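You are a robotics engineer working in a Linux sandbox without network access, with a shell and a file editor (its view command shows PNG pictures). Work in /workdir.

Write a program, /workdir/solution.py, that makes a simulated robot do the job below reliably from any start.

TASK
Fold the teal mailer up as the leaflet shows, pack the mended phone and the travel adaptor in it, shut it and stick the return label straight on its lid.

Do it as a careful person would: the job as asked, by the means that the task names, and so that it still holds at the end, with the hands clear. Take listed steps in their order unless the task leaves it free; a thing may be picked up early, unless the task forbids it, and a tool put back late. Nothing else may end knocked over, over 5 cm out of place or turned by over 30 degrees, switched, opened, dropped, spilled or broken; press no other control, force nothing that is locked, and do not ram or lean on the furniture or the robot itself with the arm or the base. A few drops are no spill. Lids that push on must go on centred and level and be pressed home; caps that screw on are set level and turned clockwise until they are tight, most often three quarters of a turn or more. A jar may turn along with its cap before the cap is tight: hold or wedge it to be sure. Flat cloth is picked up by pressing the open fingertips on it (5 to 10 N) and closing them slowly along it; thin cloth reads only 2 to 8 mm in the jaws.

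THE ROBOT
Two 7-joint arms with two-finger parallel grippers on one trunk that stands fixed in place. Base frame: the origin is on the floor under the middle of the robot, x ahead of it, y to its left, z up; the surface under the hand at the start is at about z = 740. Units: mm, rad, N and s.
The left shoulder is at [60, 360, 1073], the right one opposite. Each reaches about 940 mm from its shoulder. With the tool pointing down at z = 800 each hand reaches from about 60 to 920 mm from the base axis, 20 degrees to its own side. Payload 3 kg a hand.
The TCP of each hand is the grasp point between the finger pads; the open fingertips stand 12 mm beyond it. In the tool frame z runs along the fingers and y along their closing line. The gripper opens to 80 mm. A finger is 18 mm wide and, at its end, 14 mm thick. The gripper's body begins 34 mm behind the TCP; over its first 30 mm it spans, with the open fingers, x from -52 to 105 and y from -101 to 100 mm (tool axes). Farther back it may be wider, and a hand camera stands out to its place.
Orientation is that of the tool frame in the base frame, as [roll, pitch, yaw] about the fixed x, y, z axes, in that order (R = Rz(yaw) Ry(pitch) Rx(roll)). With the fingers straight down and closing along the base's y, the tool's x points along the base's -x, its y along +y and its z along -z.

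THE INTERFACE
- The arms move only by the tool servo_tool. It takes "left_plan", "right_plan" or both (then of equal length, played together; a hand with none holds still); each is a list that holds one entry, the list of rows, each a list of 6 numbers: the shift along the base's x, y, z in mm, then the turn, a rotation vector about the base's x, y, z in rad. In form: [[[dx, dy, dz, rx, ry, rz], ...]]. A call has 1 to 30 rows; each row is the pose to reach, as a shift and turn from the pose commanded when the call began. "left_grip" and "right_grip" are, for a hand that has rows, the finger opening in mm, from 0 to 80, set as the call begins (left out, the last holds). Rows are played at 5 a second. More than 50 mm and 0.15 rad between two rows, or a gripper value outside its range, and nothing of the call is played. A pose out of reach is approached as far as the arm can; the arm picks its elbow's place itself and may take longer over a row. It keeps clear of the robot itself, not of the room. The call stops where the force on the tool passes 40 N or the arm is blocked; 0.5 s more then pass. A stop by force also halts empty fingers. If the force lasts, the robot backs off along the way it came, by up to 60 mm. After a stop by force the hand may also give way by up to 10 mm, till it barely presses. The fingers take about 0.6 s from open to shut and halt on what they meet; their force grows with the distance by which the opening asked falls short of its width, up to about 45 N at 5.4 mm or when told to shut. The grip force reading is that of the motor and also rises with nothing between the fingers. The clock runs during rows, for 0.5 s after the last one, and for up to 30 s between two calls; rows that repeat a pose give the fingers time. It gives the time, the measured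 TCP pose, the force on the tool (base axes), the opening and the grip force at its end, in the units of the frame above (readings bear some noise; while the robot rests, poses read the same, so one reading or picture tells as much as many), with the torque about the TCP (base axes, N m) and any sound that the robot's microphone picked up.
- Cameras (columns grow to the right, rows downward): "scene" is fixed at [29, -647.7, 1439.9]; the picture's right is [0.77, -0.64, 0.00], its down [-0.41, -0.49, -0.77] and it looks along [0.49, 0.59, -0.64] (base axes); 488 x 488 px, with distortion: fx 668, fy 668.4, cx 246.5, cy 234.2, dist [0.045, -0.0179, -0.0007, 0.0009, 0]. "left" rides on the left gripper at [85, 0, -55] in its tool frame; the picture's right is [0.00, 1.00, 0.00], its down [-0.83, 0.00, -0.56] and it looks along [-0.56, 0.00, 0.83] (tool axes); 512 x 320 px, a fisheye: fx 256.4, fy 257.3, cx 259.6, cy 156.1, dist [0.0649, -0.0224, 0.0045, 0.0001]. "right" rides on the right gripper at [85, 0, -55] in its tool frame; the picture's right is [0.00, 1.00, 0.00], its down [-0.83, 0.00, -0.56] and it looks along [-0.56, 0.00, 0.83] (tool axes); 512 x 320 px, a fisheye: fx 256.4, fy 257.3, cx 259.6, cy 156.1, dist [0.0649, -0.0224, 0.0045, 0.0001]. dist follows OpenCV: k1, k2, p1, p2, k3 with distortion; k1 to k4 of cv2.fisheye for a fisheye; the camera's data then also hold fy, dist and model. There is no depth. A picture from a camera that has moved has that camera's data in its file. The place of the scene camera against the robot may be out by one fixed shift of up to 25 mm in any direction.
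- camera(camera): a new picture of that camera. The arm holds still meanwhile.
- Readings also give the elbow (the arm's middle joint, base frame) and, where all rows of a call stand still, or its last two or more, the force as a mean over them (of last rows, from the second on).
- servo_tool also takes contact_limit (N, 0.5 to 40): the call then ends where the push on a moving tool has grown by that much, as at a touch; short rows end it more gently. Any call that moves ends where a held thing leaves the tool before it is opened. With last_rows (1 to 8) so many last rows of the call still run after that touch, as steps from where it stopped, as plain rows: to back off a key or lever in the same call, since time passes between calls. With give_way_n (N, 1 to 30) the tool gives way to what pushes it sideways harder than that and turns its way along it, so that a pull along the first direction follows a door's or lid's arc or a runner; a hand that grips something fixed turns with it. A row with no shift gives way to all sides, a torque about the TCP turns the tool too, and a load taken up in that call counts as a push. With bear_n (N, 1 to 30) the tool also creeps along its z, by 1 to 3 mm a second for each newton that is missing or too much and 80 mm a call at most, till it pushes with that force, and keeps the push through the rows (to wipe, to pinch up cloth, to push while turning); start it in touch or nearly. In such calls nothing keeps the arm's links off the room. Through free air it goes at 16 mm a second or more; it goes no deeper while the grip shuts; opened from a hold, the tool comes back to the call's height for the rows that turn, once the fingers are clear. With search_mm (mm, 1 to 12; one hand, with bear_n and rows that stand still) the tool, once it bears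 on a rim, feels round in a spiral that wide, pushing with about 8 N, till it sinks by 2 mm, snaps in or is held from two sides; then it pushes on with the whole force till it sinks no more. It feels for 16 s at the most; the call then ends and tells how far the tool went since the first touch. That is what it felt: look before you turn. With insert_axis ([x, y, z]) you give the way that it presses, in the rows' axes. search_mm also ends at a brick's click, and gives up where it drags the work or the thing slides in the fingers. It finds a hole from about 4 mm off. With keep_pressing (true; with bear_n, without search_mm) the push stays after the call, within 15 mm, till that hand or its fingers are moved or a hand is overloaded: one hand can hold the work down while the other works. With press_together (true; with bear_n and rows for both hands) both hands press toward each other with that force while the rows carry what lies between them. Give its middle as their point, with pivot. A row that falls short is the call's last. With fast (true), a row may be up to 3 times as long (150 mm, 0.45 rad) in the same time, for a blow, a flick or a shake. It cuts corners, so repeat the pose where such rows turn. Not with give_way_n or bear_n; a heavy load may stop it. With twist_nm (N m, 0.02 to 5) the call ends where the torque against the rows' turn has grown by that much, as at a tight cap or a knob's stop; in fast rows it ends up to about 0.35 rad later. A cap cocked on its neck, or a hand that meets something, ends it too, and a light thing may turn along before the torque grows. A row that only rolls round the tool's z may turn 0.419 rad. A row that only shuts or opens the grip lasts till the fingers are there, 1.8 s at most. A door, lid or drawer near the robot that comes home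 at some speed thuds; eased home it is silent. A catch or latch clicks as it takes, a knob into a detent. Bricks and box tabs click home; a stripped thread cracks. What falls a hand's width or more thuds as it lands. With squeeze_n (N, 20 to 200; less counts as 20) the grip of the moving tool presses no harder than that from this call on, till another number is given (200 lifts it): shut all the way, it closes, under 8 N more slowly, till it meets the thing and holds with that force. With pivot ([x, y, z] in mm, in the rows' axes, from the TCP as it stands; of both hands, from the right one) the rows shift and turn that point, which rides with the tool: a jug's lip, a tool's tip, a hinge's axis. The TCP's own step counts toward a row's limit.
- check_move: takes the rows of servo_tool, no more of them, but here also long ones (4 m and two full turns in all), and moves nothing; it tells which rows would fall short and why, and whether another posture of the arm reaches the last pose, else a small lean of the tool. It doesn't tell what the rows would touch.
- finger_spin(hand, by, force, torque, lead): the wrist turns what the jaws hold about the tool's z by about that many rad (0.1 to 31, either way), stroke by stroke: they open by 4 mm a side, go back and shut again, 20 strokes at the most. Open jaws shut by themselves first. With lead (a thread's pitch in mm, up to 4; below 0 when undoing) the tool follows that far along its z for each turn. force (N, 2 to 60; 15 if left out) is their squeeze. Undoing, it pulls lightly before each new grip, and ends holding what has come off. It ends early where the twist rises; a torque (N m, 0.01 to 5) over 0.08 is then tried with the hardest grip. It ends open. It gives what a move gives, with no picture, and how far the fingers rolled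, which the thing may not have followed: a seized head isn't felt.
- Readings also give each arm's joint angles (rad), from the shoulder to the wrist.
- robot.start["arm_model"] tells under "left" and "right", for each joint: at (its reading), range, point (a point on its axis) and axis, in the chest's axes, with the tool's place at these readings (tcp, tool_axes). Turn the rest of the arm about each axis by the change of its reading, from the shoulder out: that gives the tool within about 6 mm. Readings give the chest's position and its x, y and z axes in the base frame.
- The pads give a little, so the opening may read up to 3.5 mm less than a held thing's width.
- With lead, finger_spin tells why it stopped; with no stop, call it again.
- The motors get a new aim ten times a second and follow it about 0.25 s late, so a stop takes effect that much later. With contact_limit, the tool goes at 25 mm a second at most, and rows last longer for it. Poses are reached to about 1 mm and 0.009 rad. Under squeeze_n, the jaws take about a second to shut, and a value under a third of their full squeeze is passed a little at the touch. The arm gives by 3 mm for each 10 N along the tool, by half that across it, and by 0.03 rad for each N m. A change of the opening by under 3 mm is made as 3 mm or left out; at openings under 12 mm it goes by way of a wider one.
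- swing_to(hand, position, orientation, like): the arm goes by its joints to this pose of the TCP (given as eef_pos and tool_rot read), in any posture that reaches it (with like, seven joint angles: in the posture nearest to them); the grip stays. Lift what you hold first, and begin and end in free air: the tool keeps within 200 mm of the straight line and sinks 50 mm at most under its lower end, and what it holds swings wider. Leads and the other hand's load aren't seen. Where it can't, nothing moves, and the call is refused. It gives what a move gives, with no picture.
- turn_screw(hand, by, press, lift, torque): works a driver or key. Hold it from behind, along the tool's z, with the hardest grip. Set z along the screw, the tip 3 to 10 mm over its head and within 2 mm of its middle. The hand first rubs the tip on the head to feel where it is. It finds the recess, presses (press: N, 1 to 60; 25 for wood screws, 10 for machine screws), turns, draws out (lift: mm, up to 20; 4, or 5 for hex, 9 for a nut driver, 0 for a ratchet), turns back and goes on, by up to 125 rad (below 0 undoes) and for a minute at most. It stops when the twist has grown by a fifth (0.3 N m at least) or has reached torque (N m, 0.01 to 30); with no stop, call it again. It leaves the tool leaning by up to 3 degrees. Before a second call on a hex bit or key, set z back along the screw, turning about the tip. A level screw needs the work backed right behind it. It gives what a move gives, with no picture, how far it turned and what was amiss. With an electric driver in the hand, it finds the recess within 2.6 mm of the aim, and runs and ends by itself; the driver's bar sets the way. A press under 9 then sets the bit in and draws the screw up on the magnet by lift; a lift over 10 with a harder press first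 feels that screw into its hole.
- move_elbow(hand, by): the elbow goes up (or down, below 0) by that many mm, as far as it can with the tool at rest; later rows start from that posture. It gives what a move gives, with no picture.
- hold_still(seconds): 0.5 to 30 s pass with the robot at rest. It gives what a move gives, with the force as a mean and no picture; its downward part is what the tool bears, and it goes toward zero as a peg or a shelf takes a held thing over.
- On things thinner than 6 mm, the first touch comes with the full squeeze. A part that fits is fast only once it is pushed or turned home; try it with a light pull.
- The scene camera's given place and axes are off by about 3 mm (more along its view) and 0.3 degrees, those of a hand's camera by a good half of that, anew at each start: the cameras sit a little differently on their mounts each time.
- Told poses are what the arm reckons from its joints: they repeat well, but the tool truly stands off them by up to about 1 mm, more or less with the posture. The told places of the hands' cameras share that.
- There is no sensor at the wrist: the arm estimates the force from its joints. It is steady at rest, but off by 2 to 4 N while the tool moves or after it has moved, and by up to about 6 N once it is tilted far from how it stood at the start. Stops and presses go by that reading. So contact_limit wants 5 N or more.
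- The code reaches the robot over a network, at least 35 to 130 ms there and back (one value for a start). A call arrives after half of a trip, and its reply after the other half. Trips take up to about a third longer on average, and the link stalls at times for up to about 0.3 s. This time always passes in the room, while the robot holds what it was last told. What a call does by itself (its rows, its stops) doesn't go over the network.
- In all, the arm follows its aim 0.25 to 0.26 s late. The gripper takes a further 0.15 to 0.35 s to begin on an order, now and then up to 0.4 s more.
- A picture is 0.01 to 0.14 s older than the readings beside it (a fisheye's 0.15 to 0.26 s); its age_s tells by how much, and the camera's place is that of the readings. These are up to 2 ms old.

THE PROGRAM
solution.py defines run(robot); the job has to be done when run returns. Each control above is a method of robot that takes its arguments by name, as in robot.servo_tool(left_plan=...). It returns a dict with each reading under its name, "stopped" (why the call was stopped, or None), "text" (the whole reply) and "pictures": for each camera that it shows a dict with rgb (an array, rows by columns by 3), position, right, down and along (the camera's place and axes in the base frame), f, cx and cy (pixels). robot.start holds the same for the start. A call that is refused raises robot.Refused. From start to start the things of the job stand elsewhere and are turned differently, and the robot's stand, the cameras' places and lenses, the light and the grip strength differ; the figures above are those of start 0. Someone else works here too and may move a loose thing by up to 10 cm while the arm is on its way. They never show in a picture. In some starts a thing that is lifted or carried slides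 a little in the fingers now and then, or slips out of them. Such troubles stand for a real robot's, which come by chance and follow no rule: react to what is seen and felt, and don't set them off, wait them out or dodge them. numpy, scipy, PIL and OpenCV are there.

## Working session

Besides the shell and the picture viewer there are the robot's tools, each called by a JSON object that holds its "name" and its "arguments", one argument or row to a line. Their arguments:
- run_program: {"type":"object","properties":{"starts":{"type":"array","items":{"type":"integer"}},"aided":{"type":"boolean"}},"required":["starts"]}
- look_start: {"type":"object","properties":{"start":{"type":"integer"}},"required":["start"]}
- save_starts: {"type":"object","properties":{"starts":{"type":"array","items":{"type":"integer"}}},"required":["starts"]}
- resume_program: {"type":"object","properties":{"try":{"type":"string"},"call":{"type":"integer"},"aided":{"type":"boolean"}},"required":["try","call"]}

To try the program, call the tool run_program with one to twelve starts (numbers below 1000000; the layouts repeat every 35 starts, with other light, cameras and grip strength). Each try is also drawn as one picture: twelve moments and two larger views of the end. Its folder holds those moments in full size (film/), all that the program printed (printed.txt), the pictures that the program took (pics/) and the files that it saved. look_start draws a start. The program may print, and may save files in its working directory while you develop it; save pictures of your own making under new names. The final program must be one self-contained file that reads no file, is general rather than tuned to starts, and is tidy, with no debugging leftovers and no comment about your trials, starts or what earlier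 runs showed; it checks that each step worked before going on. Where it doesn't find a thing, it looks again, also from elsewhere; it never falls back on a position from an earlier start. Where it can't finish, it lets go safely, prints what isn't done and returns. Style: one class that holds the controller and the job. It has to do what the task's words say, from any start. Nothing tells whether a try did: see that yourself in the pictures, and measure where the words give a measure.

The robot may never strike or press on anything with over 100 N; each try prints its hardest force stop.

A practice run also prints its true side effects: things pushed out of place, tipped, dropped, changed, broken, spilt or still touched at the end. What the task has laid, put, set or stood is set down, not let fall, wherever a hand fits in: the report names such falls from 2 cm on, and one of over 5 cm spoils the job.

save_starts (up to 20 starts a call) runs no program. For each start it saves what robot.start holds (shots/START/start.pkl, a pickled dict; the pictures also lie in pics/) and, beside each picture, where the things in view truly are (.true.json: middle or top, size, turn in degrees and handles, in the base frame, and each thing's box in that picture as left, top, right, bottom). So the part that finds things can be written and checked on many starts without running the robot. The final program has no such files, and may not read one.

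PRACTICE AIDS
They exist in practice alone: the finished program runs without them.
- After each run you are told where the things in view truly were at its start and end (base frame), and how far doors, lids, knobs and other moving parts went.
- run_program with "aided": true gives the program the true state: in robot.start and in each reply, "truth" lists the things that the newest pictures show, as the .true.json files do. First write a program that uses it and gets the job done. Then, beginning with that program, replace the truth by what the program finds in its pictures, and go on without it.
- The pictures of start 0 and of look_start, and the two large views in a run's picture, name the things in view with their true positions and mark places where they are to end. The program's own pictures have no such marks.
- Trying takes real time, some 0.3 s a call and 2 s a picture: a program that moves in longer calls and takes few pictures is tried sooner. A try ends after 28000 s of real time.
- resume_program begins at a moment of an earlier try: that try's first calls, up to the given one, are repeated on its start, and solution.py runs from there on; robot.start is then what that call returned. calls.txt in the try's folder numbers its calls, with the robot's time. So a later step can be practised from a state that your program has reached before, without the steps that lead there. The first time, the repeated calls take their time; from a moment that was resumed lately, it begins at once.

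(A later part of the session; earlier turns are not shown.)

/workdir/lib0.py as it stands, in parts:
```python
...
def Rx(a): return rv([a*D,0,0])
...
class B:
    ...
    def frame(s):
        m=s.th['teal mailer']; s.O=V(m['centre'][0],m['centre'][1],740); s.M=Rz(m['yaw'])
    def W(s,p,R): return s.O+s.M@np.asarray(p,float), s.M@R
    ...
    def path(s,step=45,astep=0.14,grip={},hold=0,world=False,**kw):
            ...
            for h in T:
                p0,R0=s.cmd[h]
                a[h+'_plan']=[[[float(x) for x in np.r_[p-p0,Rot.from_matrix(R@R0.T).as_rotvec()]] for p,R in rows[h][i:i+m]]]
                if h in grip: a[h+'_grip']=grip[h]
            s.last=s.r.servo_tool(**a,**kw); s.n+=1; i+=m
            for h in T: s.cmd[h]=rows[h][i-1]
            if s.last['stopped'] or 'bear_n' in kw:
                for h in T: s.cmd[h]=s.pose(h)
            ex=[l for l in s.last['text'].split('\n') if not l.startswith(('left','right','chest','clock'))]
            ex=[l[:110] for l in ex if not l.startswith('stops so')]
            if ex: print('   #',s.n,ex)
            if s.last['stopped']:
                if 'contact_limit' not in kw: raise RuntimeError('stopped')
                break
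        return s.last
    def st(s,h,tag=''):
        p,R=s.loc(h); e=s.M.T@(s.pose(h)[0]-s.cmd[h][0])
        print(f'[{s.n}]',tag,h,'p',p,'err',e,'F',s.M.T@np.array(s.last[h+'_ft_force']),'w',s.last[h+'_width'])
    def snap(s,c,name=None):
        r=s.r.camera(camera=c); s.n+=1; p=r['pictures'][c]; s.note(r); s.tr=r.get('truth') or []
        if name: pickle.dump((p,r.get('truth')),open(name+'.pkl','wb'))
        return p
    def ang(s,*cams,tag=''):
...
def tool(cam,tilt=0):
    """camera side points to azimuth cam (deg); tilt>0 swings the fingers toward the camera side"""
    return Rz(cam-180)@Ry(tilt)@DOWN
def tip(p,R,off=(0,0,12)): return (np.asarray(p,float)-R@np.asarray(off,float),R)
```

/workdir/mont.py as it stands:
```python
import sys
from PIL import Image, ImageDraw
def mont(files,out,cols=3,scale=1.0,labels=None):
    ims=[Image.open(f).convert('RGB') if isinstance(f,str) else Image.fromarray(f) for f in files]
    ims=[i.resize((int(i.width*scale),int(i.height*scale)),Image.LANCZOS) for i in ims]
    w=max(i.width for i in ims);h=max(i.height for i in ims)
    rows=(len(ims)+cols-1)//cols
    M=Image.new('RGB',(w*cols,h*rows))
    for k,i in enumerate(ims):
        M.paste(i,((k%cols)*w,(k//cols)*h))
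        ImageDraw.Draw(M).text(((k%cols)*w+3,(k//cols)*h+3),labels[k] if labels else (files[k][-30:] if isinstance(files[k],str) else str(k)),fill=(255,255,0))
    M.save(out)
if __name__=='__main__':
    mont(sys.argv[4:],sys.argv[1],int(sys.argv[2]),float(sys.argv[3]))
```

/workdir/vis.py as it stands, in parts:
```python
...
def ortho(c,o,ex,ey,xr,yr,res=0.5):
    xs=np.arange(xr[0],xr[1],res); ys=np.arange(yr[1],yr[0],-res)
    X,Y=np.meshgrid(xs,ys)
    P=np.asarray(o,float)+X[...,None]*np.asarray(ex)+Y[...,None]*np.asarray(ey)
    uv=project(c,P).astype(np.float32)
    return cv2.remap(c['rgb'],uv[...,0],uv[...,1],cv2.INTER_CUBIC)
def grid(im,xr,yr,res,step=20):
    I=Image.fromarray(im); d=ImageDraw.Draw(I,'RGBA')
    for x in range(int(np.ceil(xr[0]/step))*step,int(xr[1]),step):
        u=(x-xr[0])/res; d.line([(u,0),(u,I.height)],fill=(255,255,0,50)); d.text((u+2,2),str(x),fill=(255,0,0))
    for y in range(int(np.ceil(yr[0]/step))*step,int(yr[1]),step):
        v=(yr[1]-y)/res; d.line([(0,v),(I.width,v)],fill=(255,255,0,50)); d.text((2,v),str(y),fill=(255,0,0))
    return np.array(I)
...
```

{"name": "run_program", "arguments": {
  "starts": [13],
  "aided": true
}}

```text
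start 13: the program ran to its end; ended at 29 s after 18 calls; force stops 0; side effects: ret box is still touched; picture: runs/009_start13/film.png
truly, at the start (base frame, mm): teal mailer middle [490.0, 217.0, 741.0], turned -48.0 degrees; mended phone middle [644.0, 503.0, 748.0], turned 94.0 degrees; teal mailer inside top [493.0, 220.0, 743.0], turned -48.0 degrees; travel adaptor middle [464.0, 521.0, 751.0], turned -69.0 degrees; return label middle [440.0, -259.0, 815.0], turned -101.0 degrees; teal mailer right inner wall middle [616.0, 77.0, 741.0], turned to -0.0 degrees (shut 90.0, open 0.0); teal mailer right wall top middle [593.0, 102.0, 741.0], turned to -0.0 degrees (shut 90.0, open 0.0); teal mailer right outer wall middle [570.0, 128.0, 741.0], turned to -0.0 degrees (shut 90.0, open 0.0); teal mailer right front ear middle [501.0, 83.0, 741.0], turned to -0.0 degrees (shut 90.0, open 0.0); teal mailer left lid wing middle [545.0, 401.0, 741.0], turned to 0.0 degrees (shut 90.0, open 0.0); teal mailer right back ear middle [622.0, 192.0, 741.0], turned to 0.0 degrees (shut 90.0, open 0.0); teal mailer left back ear middle [478.0, 352.0, 741.0], turned to 0.0 degrees (shut 90.0, open 0.0); teal mailer left inner wall middle [363.0, 357.0, 741.0], turned to -0.0 degrees (shut 90.0, open 0.0); teal mailer left wall top middle [386.0, 332.0, 741.0], turned to -0.0 degrees (shut 90.0, open 0.0); mailer leaflet middle [929.0, 103.0, 873.0], turned -90.0 degrees; teal mailer left outer wall middle [409.0, 306.0, 741.0], turned to -0.0 degrees (shut 90.0, open 0.0)
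truly, at the end (base frame, mm): teal mailer middle [491.0, 218.0, 741.0], turned -48.0 degrees; mended phone middle [644.0, 503.0, 748.0], turned 94.0 degrees; teal mailer inside top [494.0, 221.0, 743.0], turned -48.0 degrees; travel adaptor middle [464.0, 521.0, 751.0], turned -69.0 degrees; return label middle [440.0, -259.0, 815.0], turned -101.0 degrees; teal mailer back wall middle [553.0, 273.0, 741.0], turned to 0.0 degrees (shut 90.0, open 0.0); teal mailer front wall middle [430.0, 163.0, 742.0], turned to 1.1 degrees (shut 90.0, open 0.0); teal mailer right back ear middle [624.0, 192.0, 742.0], turned to 0.0 degrees (shut 90.0, open 0.0); teal mailer right outer wall middle [571.0, 129.0, 741.0], turned to 0.0 degrees (shut 90.0, open 0.0); teal mailer right front ear middle [502.0, 83.0, 742.0], turned to 0.0 degrees (shut 90.0, open 0.0); teal mailer right wall top middle [595.0, 103.0, 742.0], turned to -0.0 degrees (shut 90.0, open 0.0); teal mailer lid middle [613.0, 328.0, 741.0], turned to -0.0 degrees (shut 90.0, open 0.0); teal mailer right lid wing middle [680.0, 253.0, 742.0], turned to 0.0 degrees (shut 90.0, open 0.0); teal mailer left back ear middle [480.0, 352.0, 742.0], turned to 0.0 degrees (shut 90.0, open 0.0); teal mailer right inner wall middle [617.0, 77.0, 742.0], turned to -0.0 degrees (shut 90.0, open 0.0); teal mailer left front ear middle [359.0, 243.0, 742.0], turned to 0.0 degrees (shut 90.0, open 0.0)
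truly, parts that move: teal mailer right inner wall turns from 90 (shut) to 0 (open) degrees: -0 at the start, -0 to -0 on the way, -0 at the end; teal mailer right wall top turns from 90 (shut) to 0 (open) degrees: -0 at the start, -0 to -0 on the way, -0 at the end; teal mailer right outer wall turns from 90 (shut) to 0 (open) degrees: -0 at the start, -0 to -0 on the way, 0 at the end; teal mailer right front ear turns from 90 (shut) to 0 (open) degrees: -0 at the start, -0 to -0 on the way, 0 at the end; teal mailer left lid wing turns from 90 (shut) to 0 (open) degrees: 0 at the start, 0 to 0 on the way, 0 at the end; teal mailer right back ear turns from 90 (shut) to 0 (open) degrees: 0 at the start, 0 to 0 on the way, 0 at the end; teal mailer left back ear turns from 90 (shut) to 0 (open) degrees: 0 at the start, 0 to 0 on the way, 0 at the end; teal mailer left inner wall turns from 90 (shut) to 0 (open) degrees: -0 at the start, -0 to -0 on the way, -0 at the end
[3]  left p [35.4 42.1 17.9] err [0.4 0.  4.6] F [-3.6 -2.1 12. ] w 0.0
[3]  right p [  34.6 -130.2   12.6] err [-0.4 -0.2  0.6] F [ 1.   0.6 -2.2] w 0.0
[4] -123 right p [  35.1 -123.5   12.3] err [ 0.1 -0.5  0.3] F [-0.3 -1.2  2.2] w 0.0
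[5] -120 right p [  35.2 -122.2   12.3] err [ 0.2 -2.2  0.3] F [-0.3 -4.3  1.4] w 0.0
[6] 10 right p [  35.1 -119.    22.1] err [ 0.1  0.1 -0.2] F [ 0.4 -0.5 -0.2] w 0.0
[7]  F=1 | base (array([-0.1,  1.4,  1. ]), -48.0, 0)
[8] 20 right p [  35.  -116.7   32.5] err [ 0.  -0.3  0.1] F [ 0.2 -0.5  0.6] w 0.0
[9]  F=1 | base (array([-0.1,  1.4,  1. ]), -48.0, 0)
[10] 30 right p [  34.8 -112.    41.6] err [-0.2 -0.  -0.1] F [ 1.8  0.  -0.2] w 0.0
[11]  F=1 | base (array([-0.1,  1.4,  1. ]), -48.0, 0)
[12] 45 right p [  35.  -102.8   54. ] err [-0.  -0.2 -0.1] F [ 0.  -1.9 -2.2] w 0.0
[13]  F=1 | base (array([-0.1,  1.4,  1. ]), -48.0, 0)
[15] released F=1 | base (array([-0.1,  1.4,  1. ]), -48.0, 0)
[17] later F=1 | base (array([-0.1,  1.4,  1. ]), -48.0, 0)
37.843355655670166
```

```bash
cd /workdir; cat > e1.py <<'E'
def run(robot):
    b=B(robot); b.frame(); t0=time.time()
    RL=tool(-90,50); X=35; HO=(-9,0,12)
    b.path(left=tip([X,45,120],RL,HO),right=tip([X,-150,120],tool(-90)),grip={'left':0,'right':0})
    b.path(left=tip([X,45,8],RL,HO))
    b.path(left=tip([X,45,-5.5],RL,HO),hold=2,step=1.5); b.st('left')
    for name,R,off,g,dd in [('xface',tool(-90),(-9,0,12),0,5),('pad',Rx(3)@tool(0),None,50,3),('pad',Rx(3)@tool(0),None,50,5.5)]:
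        if off is None:
            sg=-np.sign(R[1,1]); off=(0,sg*g/2,12)
        z0=0 if g==0 else 0.6
        y0=b.M.T@(np.array(b.th['teal mailer']['centre'])-b.O); y0=y0[1]
        b.path(right=tip([X,y0-122,50],R,off),grip={'right':g})
        b.path(right=tip([X,y0-122,6],R,off))
        b.path(right=tip([X,y0-122,z0],R,off),step=2); b.st('right',name)
        b.path(right=tip([X,y0-114+dd,z0],R,off),step=2,hold=2); b.st('right',name)
        r=62.5-dd
        P=lambda a,r:tip([X,y0-51.5-r*np.cos(a*D),z0+r*np.sin(a*D)],R,off)
        for a in (4,10,20,35):
            b.path(right=[P(a-3,r),P(a,r)],hold=1,step=3); b.st('right',a); b.ang('right')
        b.path(right=P(35,r+20),step=5); b.ang('right',tag='released')
        if b.th['teal mailer front wall']['now']>4: break
    robot.hold_still(seconds=10); b.ang('right','scene',tag='later')
    print(time.time()-t0)
E
cat lib0.py e1.py > solution.py
```

```text
(no output)
```

{"name": "run_program", "arguments": {
  "starts": [13],
  "aided": true
}}

```text
start 13: the program ran to its end; ended at 61 s after 48 calls; force stops 0; side effects: ret box is still touched; picture: runs/010_start13/film.png
truly, at the start (base frame, mm): teal mailer middle [490.0, 217.0, 741.0], turned -48.0 degrees; mended phone middle [644.0, 503.0, 748.0], turned 94.0 degrees; teal mailer inside top [493.0, 220.0, 743.0], turned -48.0 degrees; travel adaptor middle [464.0, 521.0, 751.0], turned -69.0 degrees; return label middle [440.0, -259.0, 815.0], turned -101.0 degrees; teal mailer right inner wall middle [616.0, 77.0, 741.0], turned to -0.0 degrees (shut 90.0, open 0.0); teal mailer right wall top middle [593.0, 102.0, 741.0], turned to -0.0 degrees (shut 90.0, open 0.0); teal mailer right outer wall middle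 [570.0, 128.0, 741.0], turned to -0.0 degrees (shut 90.0, open 0.0); teal mailer right front ear middle [501.0, 83.0, 741.0], turned to -0.0 degrees (shut 90.0, open 0.0); teal mailer left lid wing middle [545.0, 401.0, 741.0], turned to 0.0 degrees (shut 90.0, open 0.0); teal mailer right back ear middle [622.0, 192.0, 741.0], turned to 0.0 degrees (shut 90.0, open 0.0); teal mailer left back ear middle [478.0, 352.0, 741.0], turned to 0.0 degrees (shut 90.0, open 0.0); teal mailer left inner wall middle [363.0, 357.0, 741.0], turned to -0.0 degrees (shut 90.0, open 0.0); teal mailer left wall top middle [386.0, 332.0, 741.0], turned to -0.0 degrees (shut 90.0, open 0.0); mailer leaflet middle [929.0, 103.0, 873.0], turned -90.0 degrees; teal mailer left outer wall middle [409.0, 306.0, 741.0], turned to -0.0 degrees (shut 90.0, open 0.0)
truly, at the end (base frame, mm): teal mailer middle [499.0, 226.0, 741.0], turned -48.0 degrees; mended phone middle [644.0, 503.0, 748.0], turned 94.0 degrees; teal mailer inside top [502.0, 229.0, 743.0], turned -48.0 degrees; travel adaptor middle [464.0, 521.0, 751.0], turned -69.0 degrees; return label middle [440.0, -259.0, 815.0], turned -101.0 degrees; teal mailer back wall middle [561.0, 282.0, 741.0], turned to -0.0 degrees (shut 90.0, open 0.0); teal mailer front wall middle [438.0, 171.0, 742.0], turned to 1.7 degrees (shut 90.0, open 0.0); teal mailer right back ear middle [632.0, 201.0, 742.0], turned to 0.3 degrees (shut 90.0, open 0.0); teal mailer right outer wall middle [580.0, 137.0, 742.0], turned to 0.7 degrees (shut 90.0, open 0.0); teal mailer right front ear middle [511.0, 92.0, 742.0], turned to 0.2 degrees (shut 90.0, open 0.0); teal mailer right wall top middle [603.0, 111.0, 742.0], turned to -0.1 degrees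 (shut 90.0, open 0.0); teal mailer lid middle [621.0, 336.0, 742.0], turned to 0.2 degrees (shut 90.0, open 0.0); teal mailer right lid wing middle [688.0, 262.0, 742.0], turned to 0.0 degrees (shut 90.0, open 0.0); teal mailer left back ear middle [488.0, 360.0, 742.0], turned to 0.0 degrees (shut 90.0, open 0.0); teal mailer left front ear middle [367.0, 251.0, 742.0], turned to 0.2 degrees (shut 90.0, open 0.0); teal mailer right inner wall middle [626.0, 86.0, 743.0], turned to -0.0 degrees (shut 90.0, open 0.0)
truly, parts that move: teal mailer right inner wall turns from 90 (shut) to 0 (open) degrees: -0 at the start, -0 to -0 on the way, -0 at the end; teal mailer right wall top turns from 90 (shut) to 0 (open) degrees: -0 at the start, -0.1 to -0 on the way, -0.1 at the end; teal mailer right outer wall turns from 90 (shut) to 0 (open) degrees: -0 at the start, -0 to 1.2 on the way, 0.7 at the end; teal mailer right front ear turns from 90 (shut) to 0 (open) degrees: -0 at the start, -0 to 0.2 on the way, 0.2 at the end; teal mailer left lid wing turns from 90 (shut) to 0 (open) degrees: 0 at the start, 0 to 0 on the way, 0 at the end; teal mailer right back ear turns from 90 (shut) to 0 (open) degrees: 0 at the start, 0 to 0.3 on the way, 0.3 at the end; teal mailer left back ear turns from 90 (shut) to 0 (open) degrees: 0 at the start, 0 to 0 on the way, 0 at the end; teal mailer left inner wall turns from 90 (shut) to 0 (open) degrees: -0 at the start, -0 to -0 on the way, -0 at the end
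21.4] w 0.0
[6] xface right p [  34.9 -131.3   12.3] err [-0.1 -0.3  0.3] F [ 0.5 -0.  -0.2] w 0.0
[7] xface right p [  34.8 -122.8   12.4] err [-0.2 -4.8  0.4] F [  2.6 -11.5   4. ] w 0.0
[8] 4 right p [  34.7 -121.1   13.7] err [-0.3 -3.2 -2.3] F [ 0.1 -7.7 -0.1] w 0.0
[9]  F=1 | base (array([-0.8,  2.1,  2. ]), -48.0, 0)
[10] 10 right p [  34.8 -117.3   22.2] err [-0.2 -0.2  0.2] F [ 1.4 -0.1 -0.7] w 0.0
[11]  F=1 | base (array([-0.1,  2.8,  1. ]), -48.0, 0)
[12] 20 right p [  34.6 -115.2   32. ] err [-0.4 -0.6  0.3] F [ 1.2 -1.7 -1.1] w 0.0
[13]  F=1 | base (array([-0.1,  2.8,  1. ]), -48.0, 0)
[14] 35 right p [  34.8 -108.2   44.9] err [-0.2 -0.6 -0.1] F [ 1.1  0.3 -1. ] w 0.0
[15]  F=1 | base (array([-0.1,  2.8,  1. ]), -48.0, 0)
[17] released F=1 | base (array([-0.1,  2.8,  1. ]), -48.0, 0)
[20] pad right p [ 34.8 -95.   14.4] err [-0.2 -0.1  0.5] F [ 1.2 -2.1  0.7] w 50.1
[21] pad right p [ 35.1 -86.7  14.1] err [ 0.1 -2.8  0.2] F [  3.5 -10.2   5.6] w 51.5
[22] 4 right p [ 34.9 -85.7  16.1] err [-0.1 -2.  -1.9] F [ 3.3 -5.6 -0.9] w 51.2
[23]  F=2 | base (array([-0.9,  3.5,  2. ]), -48.0, 0)
[24] 10 right p [ 34.8 -85.4  21.6] err [-0.2 -2.5 -2.6] F [ 2.4 -5.3 -0.1] w 51.5
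[25]  B=1 F=5 | base (array([-0.9,  3.5,  2. ]), -48.0, 1)
[26] 20 right p [ 34.9 -83.5  31.4] err [-0.1 -3.2 -2.8] F [-0.1 -9.8 -1.4] w 52.4
[27]  B=3 F=7 rO=1 | base (array([-0.2,  4.2,  5. ]), -48.0, 3)
[28] 35 right p [ 34.9 -77.6  45.6] err [-0.1 -4.5 -2.4] F [  2.1 -13.1   1.3] w 53.5
[29]  B=6 F=14 rO=1 | base (array([-0.4,  7.1,  7. ]), -48.0, 6)
[31] released  | base (array([-1. ,  6.3,  1. ]), -48.0, 0)
[34] pad right p [ 34.9 -90.8  14.4] err [-0.1  0.6  0.5] F [ 1.4 -0.1  0.5] w 50.1
[35] pad right p [ 34.7 -80.7  14. ] err [-0.3 -2.9  0.1] F [  0.4 -10.5   6. ] w 52.1
[36] 4 right p [ 34.8 -80.7  15. ] err [-0.2 -3.  -2.9] F [-0.8 -6.7 -0.5] w 51.8
[37]  F=1 | base (array([-0.4,  8.5,  1. ]), -48.0, 0)
[38] 10 right p [ 34.9 -79.6  21.6] err [-0.1 -2.6 -2.2] F [-1.2 -6.9 -1.7] w 51.8
[39]  F=7 | base (array([-0.4,  8.5,  2. ]), -48.0, 0)
[40] 20 right p [ 34.5 -77.5  30. ] err [-0.5 -3.1 -3.4] F [-0.3 -8.4 -1.2] w 52.1
[41]  B=1 F=11 | base (array([-0.5,  9.9,  3. ]), -48.0, 1)
[42] 35 right p [ 35.2 -67.5  46.1] err [ 0.2  0.1 -0.5] F [ 0.2 -0.6 -0.5] w 50.1
[43]  F=2 rO=1 | base (array([-0.7, 12.7,  1. ]), -48.0, 0)
[45] released F=2 rO=1 | base (array([-0.7, 12.7,  1. ]), -48.0, 0)
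[47] later F=2 rO=1 | base (array([-0.7, 12.7,  1. ]), -48.0, 0)
89.19177389144897
```

```bash
cd /workdir; python3 - <<'E'
from vis import *
import mont
ims=[]
xr=(-700,750);yr=(250,1150)
for s in [1,6,7,8,13,14,21,22,24,30,34,5]:
    st=pickle.load(open(f'shots/{s}/start.pkl','rb'))['pictures']
    o=[]
    for c in('scene','left','right'):
        o.append(ortho(st[c],[0,0,740],[0,-1,0],[1,0,0],xr,yr,2.4))
    xs=np.arange(xr[0],xr[1],2.4)
    im=o[0].copy()
    for k in (1,2):
        m=(im.sum(2)==0); im[m]=o[k][m]
    ims.append(grid(im,xr,yr,2.4,100))
mont.mont(ims,'v/a.png',3,1.0,labels=[str(s) for s in [1,6,7,8,13,14,21,22,24,30,34,5]])
E
```

```text
(no output)
```

View /workdir/v/a.png

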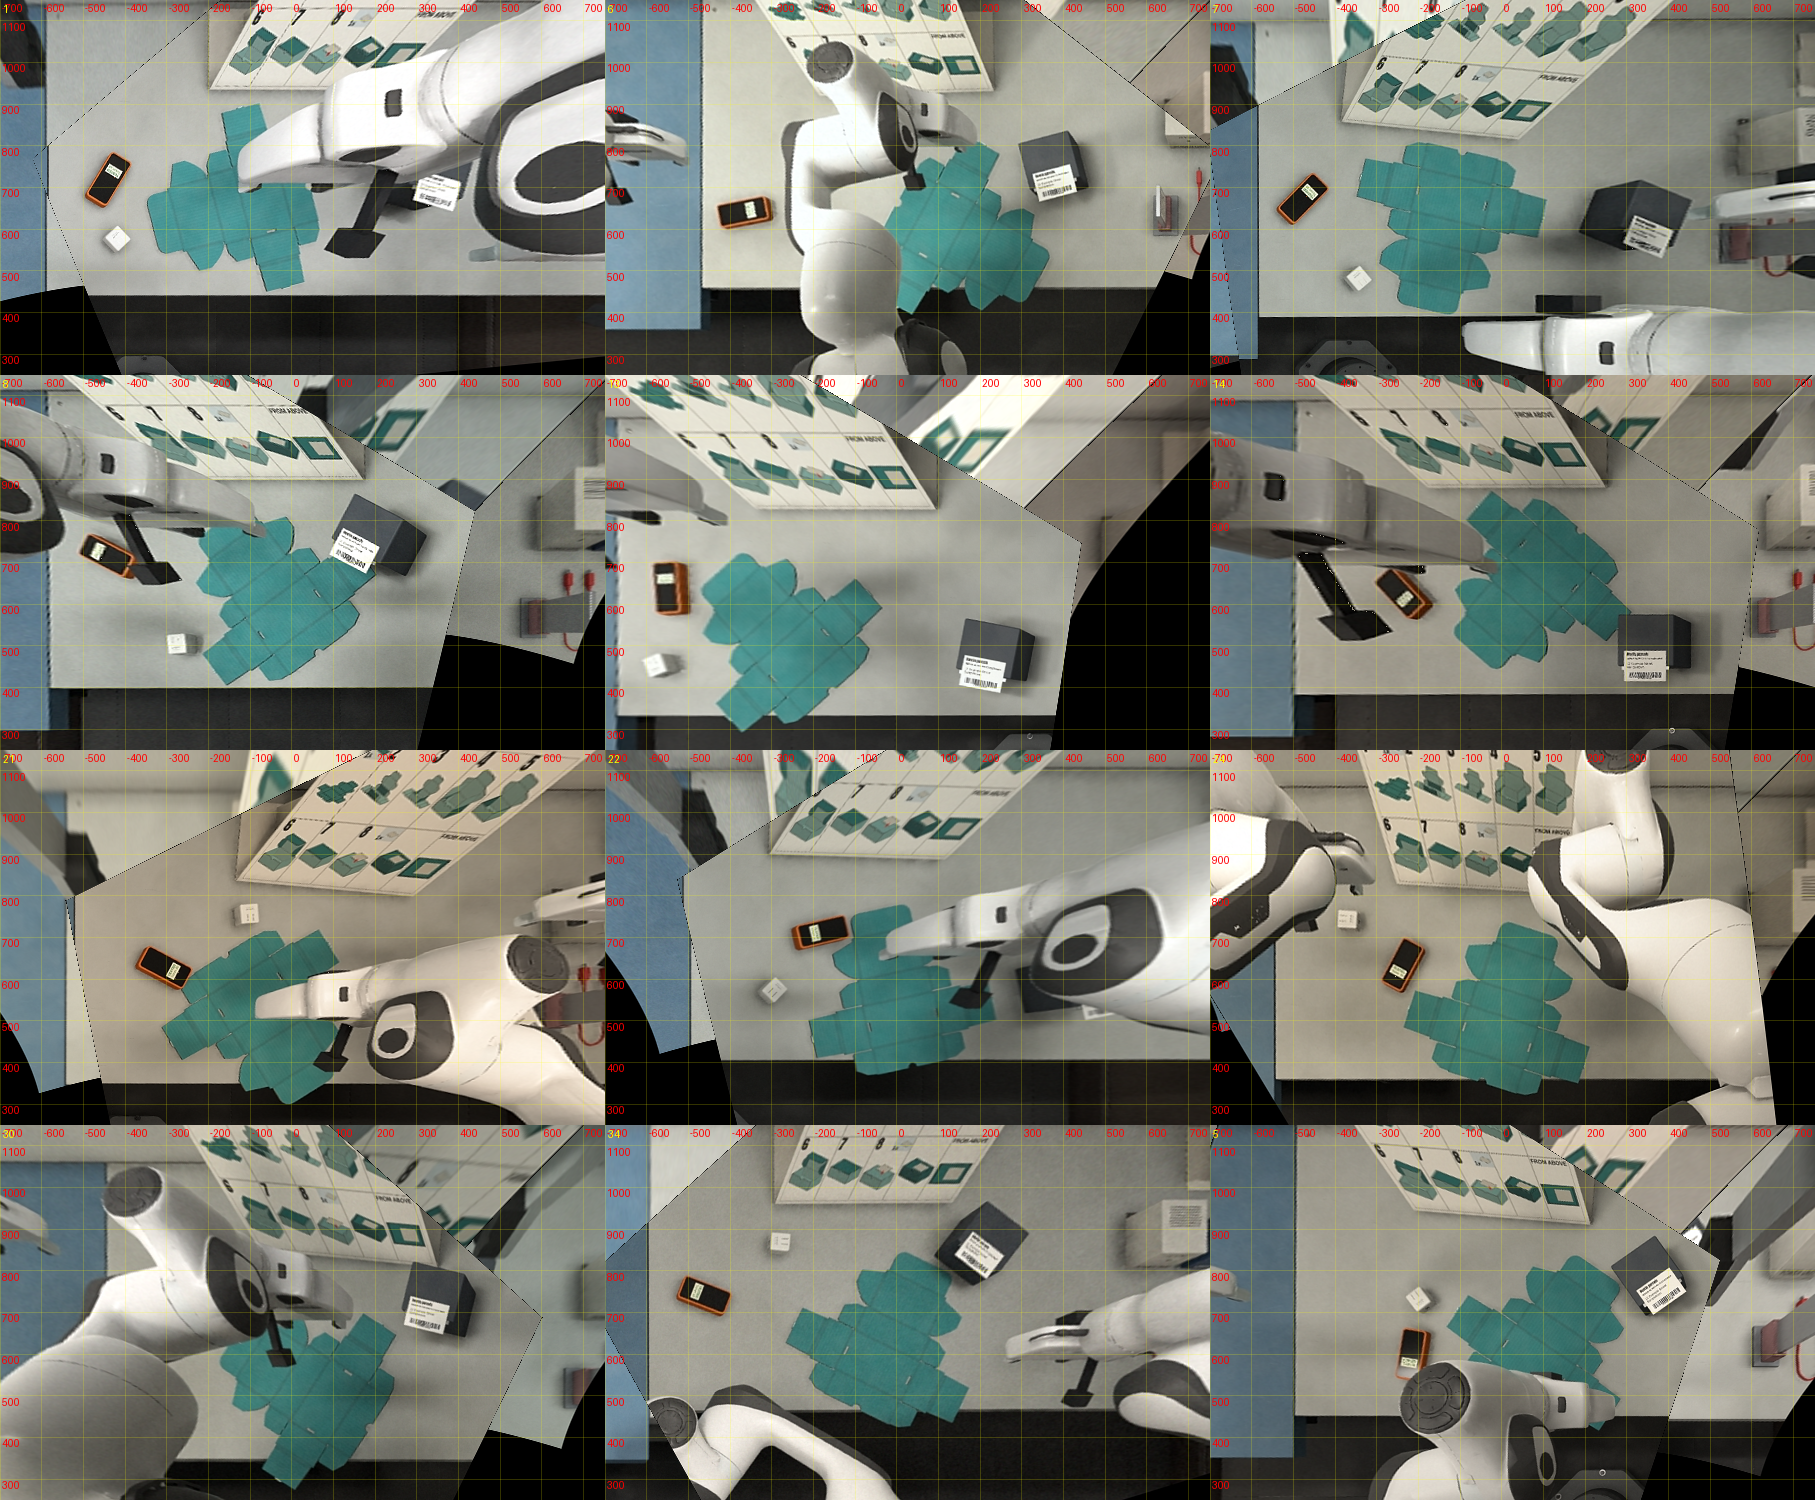

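```bash
cd /workdir; cat > e1.py <<'E'
def run(robot):
    b=B(robot); b.frame(); t0=time.time()
    RL=tool(-90,50); X=-35; HO=(-9,0,12); UO=(9,0,12); R=tool(90,55)
    b.path(left=tip([X,5,120],RL,HO),right=tip([X,-150,120],R,UO),grip={'left':0,'right':0})
    b.path(left=tip([X,5,8],RL,HO),right=tip([X,-130,-14],R,UO))
    b.path(left=tip([X,5,-3.5],RL,HO),hold=2,step=1.5); b.st('left')
    b.path(right=tip([X,-102,-14],R,UO),step=10); b.st('right')
    P=lambda a,r=50:tip([X,-51.5-r*np.cos(a*D)-1.5*np.sin(a*D),1.5+r*np.sin(a*D)-1.5*np.cos(a*D)],R,UO)
    a0=-15
    for a,back in ((20,None),(45,12),(70,20),(90,30),(110,45)):
        b.path(right=[P(x) for x in np.arange(a0,a+1,5)],hold=2); b.st('right',a); b.ang('right'); a0=a
        if back:
            b.path(right=[P(x) for x in np.arange(a,back-1,-5)],hold=2); b.st('right',back); b.ang('right',tag='back'); a0=back
    robot.hold_still(seconds=20); b.ang('right','scene',tag='later')
    print(time.time()-t0)
E
cat lib0.py e1.py > solution.py
```

```text
(no output)
```

{"name": "run_program", "arguments": {
  "starts": [22],
  "aided": true
}}

```text
start 22: the program ran to its end; ended at 61 s after 26 calls; force stops 0; side effects: none; picture: runs/011_start22/film.png
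truly, at the start (base frame, mm): teal mailer middle [492.0, -27.0, 741.0], turned -78.0 degrees; mended phone middle [698.0, 176.0, 748.0], turned -167.0 degrees; teal mailer inside top [496.0, -26.0, 743.0], turned -78.0 degrees; travel adaptor middle [561.0, 293.0, 751.0], turned 45.0 degrees; return label middle [519.0, -379.0, 815.0], turned -78.0 degrees; teal mailer left back ear middle [550.0, 95.0, 741.0], turned to 0.0 degrees (shut 90.0, open 0.0); teal mailer left inner wall middle [454.0, 158.0, 741.0], turned to -0.0 degrees (shut 90.0, open 0.0); teal mailer left lid wing middle [633.0, 105.0, 741.0], turned to 0.0 degrees (shut 90.0, open 0.0); teal mailer left wall top middle [461.0, 125.0, 741.0], turned to -0.0 degrees (shut 90.0, open 0.0); teal mailer left outer wall middle [468.0, 91.0, 741.0], turned to -0.0 degrees (shut 90.0, open 0.0); label feeder middle [569.0, -369.0, 777.0], turned -78.0 degrees; teal mailer right inner wall middle [531.0, -212.0, 741.0], turned to -0.0 degrees (shut 90.0, open 0.0); teal mailer right back ear middle [594.0, -115.0, 741.0], turned to 0.0 degrees (shut 90.0, open 0.0); teal mailer right wall top middle [524.0, -178.0, 741.0], turned to -0.0 degrees (shut 90.0, open 0.0); teal mailer right lid wing middle [674.0, -91.0, 741.0], turned to 0.0 degrees (shut 90.0, open 0.0); teal mailer right outer wall middle [517.0, -144.0, 741.0], turned to -0.0 degrees (shut 90.0, open 0.0)
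truly, at the end (base frame, mm): teal mailer middle [492.0, -27.0, 741.0], turned -78.0 degrees; mended phone middle [698.0, 176.0, 748.0], turned -167.0 degrees; teal mailer inside top [496.0, -26.0, 743.0], turned -78.0 degrees; travel adaptor middle [561.0, 293.0, 751.0], turned 45.0 degrees; return label middle [519.0, -379.0, 815.0], turned -78.0 degrees; teal mailer left outer wall middle [468.0, 91.0, 741.0], turned to -0.0 degrees (shut 90.0, open 0.0); teal mailer back wall middle [574.0, -10.0, 741.0], turned to -0.0 degrees (shut 90.0, open 0.0); teal mailer left back ear middle [550.0, 95.0, 741.0], turned to 0.0 degrees (shut 90.0, open 0.0); teal mailer front wall middle [411.0, -44.0, 741.0], turned to -0.0 degrees (shut 90.0, open 0.0); teal mailer left wall top middle [461.0, 125.0, 741.0], turned to -0.0 degrees (shut 90.0, open 0.0); teal mailer left front ear middle [390.0, 62.0, 741.0], turned to -0.0 degrees (shut 90.0, open 0.0); teal mailer left inner wall middle [454.0, 158.0, 741.0], turned to -0.0 degrees (shut 90.0, open 0.0); teal mailer lid middle [653.0, 7.0, 741.0], turned to -0.0 degrees (shut 90.0, open 0.0); teal mailer left lid wing middle [633.0, 105.0, 741.0], turned to 0.0 degrees (shut 90.0, open 0.0); teal mailer right outer wall middle [517.0, -144.0, 741.0], turned to -0.0 degrees (shut 90.0, open 0.0); teal mailer right back ear middle [594.0, -115.0, 741.0], turned to 0.0 degrees (shut 90.0, open 0.0)
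truly, parts that move: teal mailer left back ear turns from 90 (shut) to 0 (open) degrees: 0 at the start, 0 to 0 on the way, 0 at the end; teal mailer left inner wall turns from 90 (shut) to 0 (open) degrees: -0 at the start, -0 to -0 on the way, -0 at the end; teal mailer left lid wing turns from 90 (shut) to 0 (open) degrees: 0 at the start, 0 to 0 on the way, 0 at the end; teal mailer left wall top turns from 90 (shut) to 0 (open) degrees: -0 at the start, -0 to -0 on the way, -0 at the end; teal mailer left outer wall turns from 90 (shut) to 0 (open) degrees: -0 at the start, -0 to -0 on the way, -0 at the end; teal mailer right inner wall turns from 90 (shut) to 0 (open) degrees: -0 at the start, -0 to -0 on the way, -0 at the end; teal mailer right back ear turns from 90 (shut) to 0 (open) degrees: 0 at the start, 0 to 0 on the way, 0 at the end; teal mailer right wall top turns from 90 (shut) to 0 (open) degrees: -0 at the start, -0 to -0 on the way, -0 at the end
[4]  left p [-44.   13.7 100.1] err [-9.   5.2 89. ] F [-0.8 -2.3  0.3] w 0.0
[5]  right p [  -9.6 -109.7  135.5] err [ 25.4   7.3 150. ] F [0.6 0.2 0.5] w 0.0
[6] 20 right p [  -9.4 -107.2  166.9] err [ 25.6   6.8 150.2] F [-0.3  1.2 -0.3] w 0.0
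[7]   | base (array([0., 0., 1.]), -78.0, 0)
[8] 45 right p [ -9.7 -96.  185.2] err [ 25.3   6.9 149.9] F [-0.3  0.7 -0.3] w 0.0
[9]   | base (array([0., 0., 1.]), -78.0, 0)
[10] 12 right p [  -9.4 -107.6  162.9] err [ 25.6   7.6 150.4] F [-1.4  1.2  1.7] w 0.0
[11] back  | base (array([0., 0., 1.]), -78.0, 0)
[12] 70 right p [-10.  -80.2 196.3] err [ 25.    7.2 149.9] F [0.3 0.6 1.5] w 0.0
[13]   | base (array([0., 0., 1.]), -78.0, 0)
[14] 20 right p [  -9.8 -107.   166.7] err [ 25.2   7.  150. ] F [0.2 1.6 0.8] w 0.0
[15] back  | base (array([0., 0., 1.]), -78.0, 0)
[16] 90 right p [ -9.8 -60.7 200.9] err [ 25.2   7.3 149.9] F [ 0.2 -1.2  0. ] w 0.0
[17]   | base (array([0., 0., 1.]), -78.0, 0)
[18] 30 right p [  -9.8 -103.6  174.7] err [ 25.2   6.9 150. ] F [-0.3  1.2  0.9] w 0.0
[19] back  | base (array([0., 0., 1.]), -78.0, 0)
[20] 110 right p [ -9.8 -43.3 198.6] err [ 25.2   7.5 150.1] F [-0.8  0.2  0.5] w 0.0
[21]   | base (array([0., 0., 1.]), -78.0, 0)
[22] 45 right p [ -9.3 -96.3 185.5] err [ 25.7   6.6 150.2] F [1.5 1.9 1.4] w 0.0
[23] back  | base (array([0., 0., 1.]), -78.0, 0)
[25] later  | base (array([0., 0., 1.]), -78.0, 0)
41.49104690551758
```

```bash
cd /workdir; head -8 runs/011_start22/printed.txt | cut -c1-400; python3 mont.py v/a.png 2 1 runs/011_start22/film/0[25]*
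```

```text
[4]  left p [-44.   13.7 100.1] err [-9.   5.2 89. ] F [-0.8 -2.3  0.3] w 0.0
[5]  right p [  -9.6 -109.7  135.5] err [ 25.4   7.3 150. ] F [0.6 0.2 0.5] w 0.0
[6] 20 right p [  -9.4 -107.2  166.9] err [ 25.6   6.8 150.2] F [-0.3  1.2 -0.3] w 0.0
[7]   | base (array([0., 0., 1.]), -78.0, 0)
[8] 45 right p [ -9.7 -96.  185.2] err [ 25.3   6.9 149.9] F [-0.3  0.7 -0.3] w 0.0
[9]   | base (array([0., 0., 1.]), -78.0, 0)
[10] 12 right p [  -9.4 -107.6  162.9] err [ 25.6   7.6 150.4] F [-1.4  1.2  1.7] w 0.0
[11] back  | base (array([0., 0., 1.]), -78.0, 0)
```

View /workdir/v/a.png

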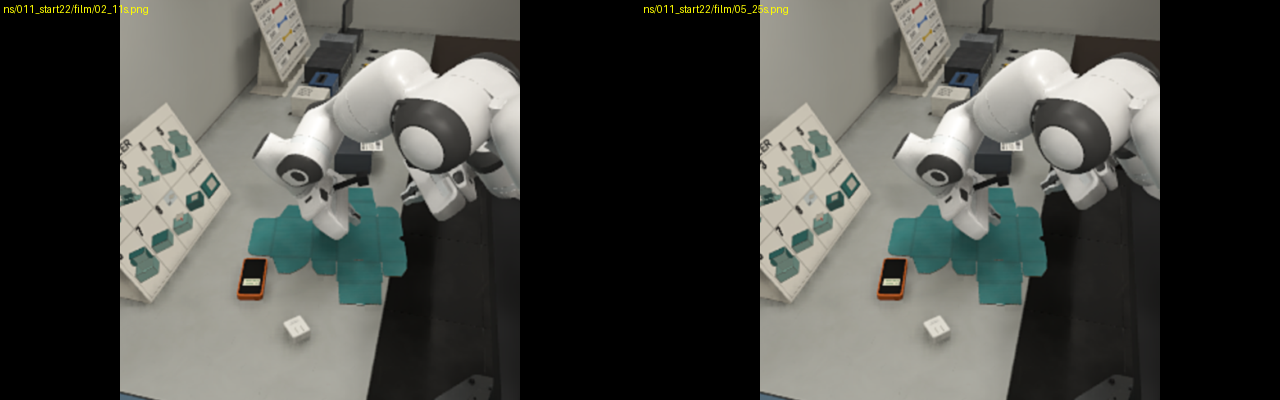

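```bash
cd /workdir; python3 - <<'E'
s=open('lib0.py').read()
s=s.replace("not l.startswith(('left','right','chest','clock'))]","not l.startswith(('left_','right_','chest','clock','left joints allow','right joints allow'))]").replace("l[:110]","l[:330]")
s=s.replace("    def st(s,h,tag=''):","""    def check(s,h,*Q,world=False):
        p0,R0=s.cmd[h]; Q=[q if world else s.W(*q) for q in Q]
        r=s.r.check_move(**{h+'_plan':[[[float(x) for x in np.r_[p-p0,Rot.from_matrix(R@R0.T).as_rotvec()]] for p,R in Q]]}); s.n+=1
        return r
    def st(s,h,tag=''):""")
open('lib0.py','w').write(s)
E
cat > e1.py <<'E'
def run(robot):
    b=B(robot); b.frame(); t0=time.time()
    RL=tool(-90,50); X=-35; HO=(-9,0,12); UO=(9,0,12); R=tool(90,55)
    print(b.check('right',tip([X,-150,120],R,UO),tip([X,-130,-14],R,UO)))
    print(b.check('left',tip([X,5,120],RL,HO),tip([X,5,8],RL,HO)))
    b.path(left=tip([X,5,120],RL,HO),right=tip([X,-150,120],R,UO),grip={'left':0,'right':0})
    b.st('left'); b.st('right'); print(b.last['left_joint angles'],b.last['right_joint angles'])
    b.path(left=tip([X,5,8],RL,HO),right=tip([X,-130,-14],R,UO))
    b.st('left'); b.st('right'); print(b.last['left_joint angles'],b.last['right_joint angles'])
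    b.path(left=([330,330,1050],tool(0,0)),world=True); b.snap('left')
    b.path(left=([330,330,1050],tool(90,0)),world=True); b.snap('left')
E
cat lib0.py e1.py > solution.py
```

```text
(no output)
```

{"name": "run_program", "arguments": {
  "starts": [22]
}}

```text
start 22: the program crashed; ended at 0 s after 0 calls; force stops 0; side effects: none; picture: runs/012_start22/film.png
truly, at the start (base frame, mm): teal mailer middle [492.0, -27.0, 741.0], turned -78.0 degrees; mended phone middle [698.0, 176.0, 748.0], turned -167.0 degrees; teal mailer inside top [496.0, -26.0, 743.0], turned -78.0 degrees; travel adaptor middle [561.0, 293.0, 751.0], turned 45.0 degrees; return label middle [519.0, -379.0, 815.0], turned -78.0 degrees; teal mailer left back ear middle [550.0, 95.0, 741.0], turned to 0.0 degrees (shut 90.0, open 0.0); teal mailer left inner wall middle [454.0, 158.0, 741.0], turned to -0.0 degrees (shut 90.0, open 0.0); teal mailer left lid wing middle [633.0, 105.0, 741.0], turned to 0.0 degrees (shut 90.0, open 0.0); teal mailer left wall top middle [461.0, 125.0, 741.0], turned to -0.0 degrees (shut 90.0, open 0.0); teal mailer left outer wall middle [468.0, 91.0, 741.0], turned to -0.0 degrees (shut 90.0, open 0.0); label feeder middle [569.0, -369.0, 777.0], turned -78.0 degrees; teal mailer right inner wall middle [531.0, -212.0, 741.0], turned to -0.0 degrees (shut 90.0, open 0.0); teal mailer right back ear middle [594.0, -115.0, 741.0], turned to 0.0 degrees (shut 90.0, open 0.0); teal mailer right wall top middle [524.0, -178.0, 741.0], turned to -0.0 degrees (shut 90.0, open 0.0); teal mailer right lid wing middle [674.0, -91.0, 741.0], turned to 0.0 degrees (shut 90.0, open 0.0); teal mailer right outer wall middle [517.0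, -144.0, 741.0], turned to -0.0 degrees (shut 90.0, open 0.0)
truly, at the end (base frame, mm): teal mailer middle [492.0, -27.0, 741.0], turned -78.0 degrees; mended phone middle [698.0, 176.0, 748.0], turned -167.0 degrees; teal mailer inside top [496.0, -26.0, 743.0], turned -78.0 degrees; travel adaptor middle [561.0, 293.0, 751.0], turned 45.0 degrees; return label middle [519.0, -379.0, 815.0], turned -78.0 degrees; teal mailer left back ear middle [550.0, 95.0, 741.0], turned to 0.0 degrees (shut 90.0, open 0.0); teal mailer left inner wall middle [454.0, 158.0, 741.0], turned to -0.0 degrees (shut 90.0, open 0.0); teal mailer left lid wing middle [633.0, 105.0, 741.0], turned to 0.0 degrees (shut 90.0, open 0.0); teal mailer left wall top middle [461.0, 125.0, 741.0], turned to -0.0 degrees (shut 90.0, open 0.0); teal mailer left outer wall middle [468.0, 91.0, 741.0], turned to -0.0 degrees (shut 90.0, open 0.0); label feeder middle [569.0, -369.0, 777.0], turned -78.0 degrees; teal mailer right inner wall middle [531.0, -212.0, 741.0], turned to -0.0 degrees (shut 90.0, open 0.0); teal mailer right back ear middle [594.0, -115.0, 741.0], turned to 0.0 degrees (shut 90.0, open 0.0); teal mailer right wall top middle [524.0, -178.0, 741.0], turned to -0.0 degrees (shut 90.0, open 0.0); teal mailer right lid wing middle [674.0, -91.0, 741.0], turned to 0.0 degrees (shut 90.0, open 0.0); teal mailer right outer wall middle [517.0, -144.0, 741.0], turned to -0.0 degrees (shut 90.0, open 0.0)
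truly, parts that move: teal mailer left back ear turns from 90 (shut) to 0 (open) degrees: 0 at the start, 0 to 0 on the way, 0 at the end; teal mailer left inner wall turns from 90 (shut) to 0 (open) degrees: -0 at the start, -0 to -0 on the way, -0 at the end; teal mailer left lid wing turns from 90 (shut) to 0 (open) degrees: 0 at the start, 0 to 0 on the way, 0 at the end; teal mailer left wall top turns from 90 (shut) to 0 (open) degrees: -0 at the start, -0 to -0 on the way, -0 at the end; teal mailer left outer wall turns from 90 (shut) to 0 (open) degrees: -0 at the start, -0 to -0 on the way, -0 at the end; teal mailer right inner wall turns from 90 (shut) to 0 (open) degrees: -0 at the start, -0 to -0 on the way, -0 at the end; teal mailer right back ear turns from 90 (shut) to 0 (open) degrees: 0 at the start, 0 to 0 on the way, 0 at the end; teal mailer right wall top turns from 90 (shut) to 0 (open) degrees: -0 at the start, -0 to -0 on the way, -0 at the end
Traceback (most recent call last):
  File "solution.py", line 89, in run
    b=B(robot); b.frame(); t0=time.time()
                ~~~~~~~^^
  File "solution.py", line 21, in frame
    m=s.th['teal mailer']; s.O=V(m['centre'][0],m['centre'][1],740); s.M=Rz(m['yaw'])
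      ~~~~^^^^^^^^^^^^^^^
KeyError: 'teal mailer'
```

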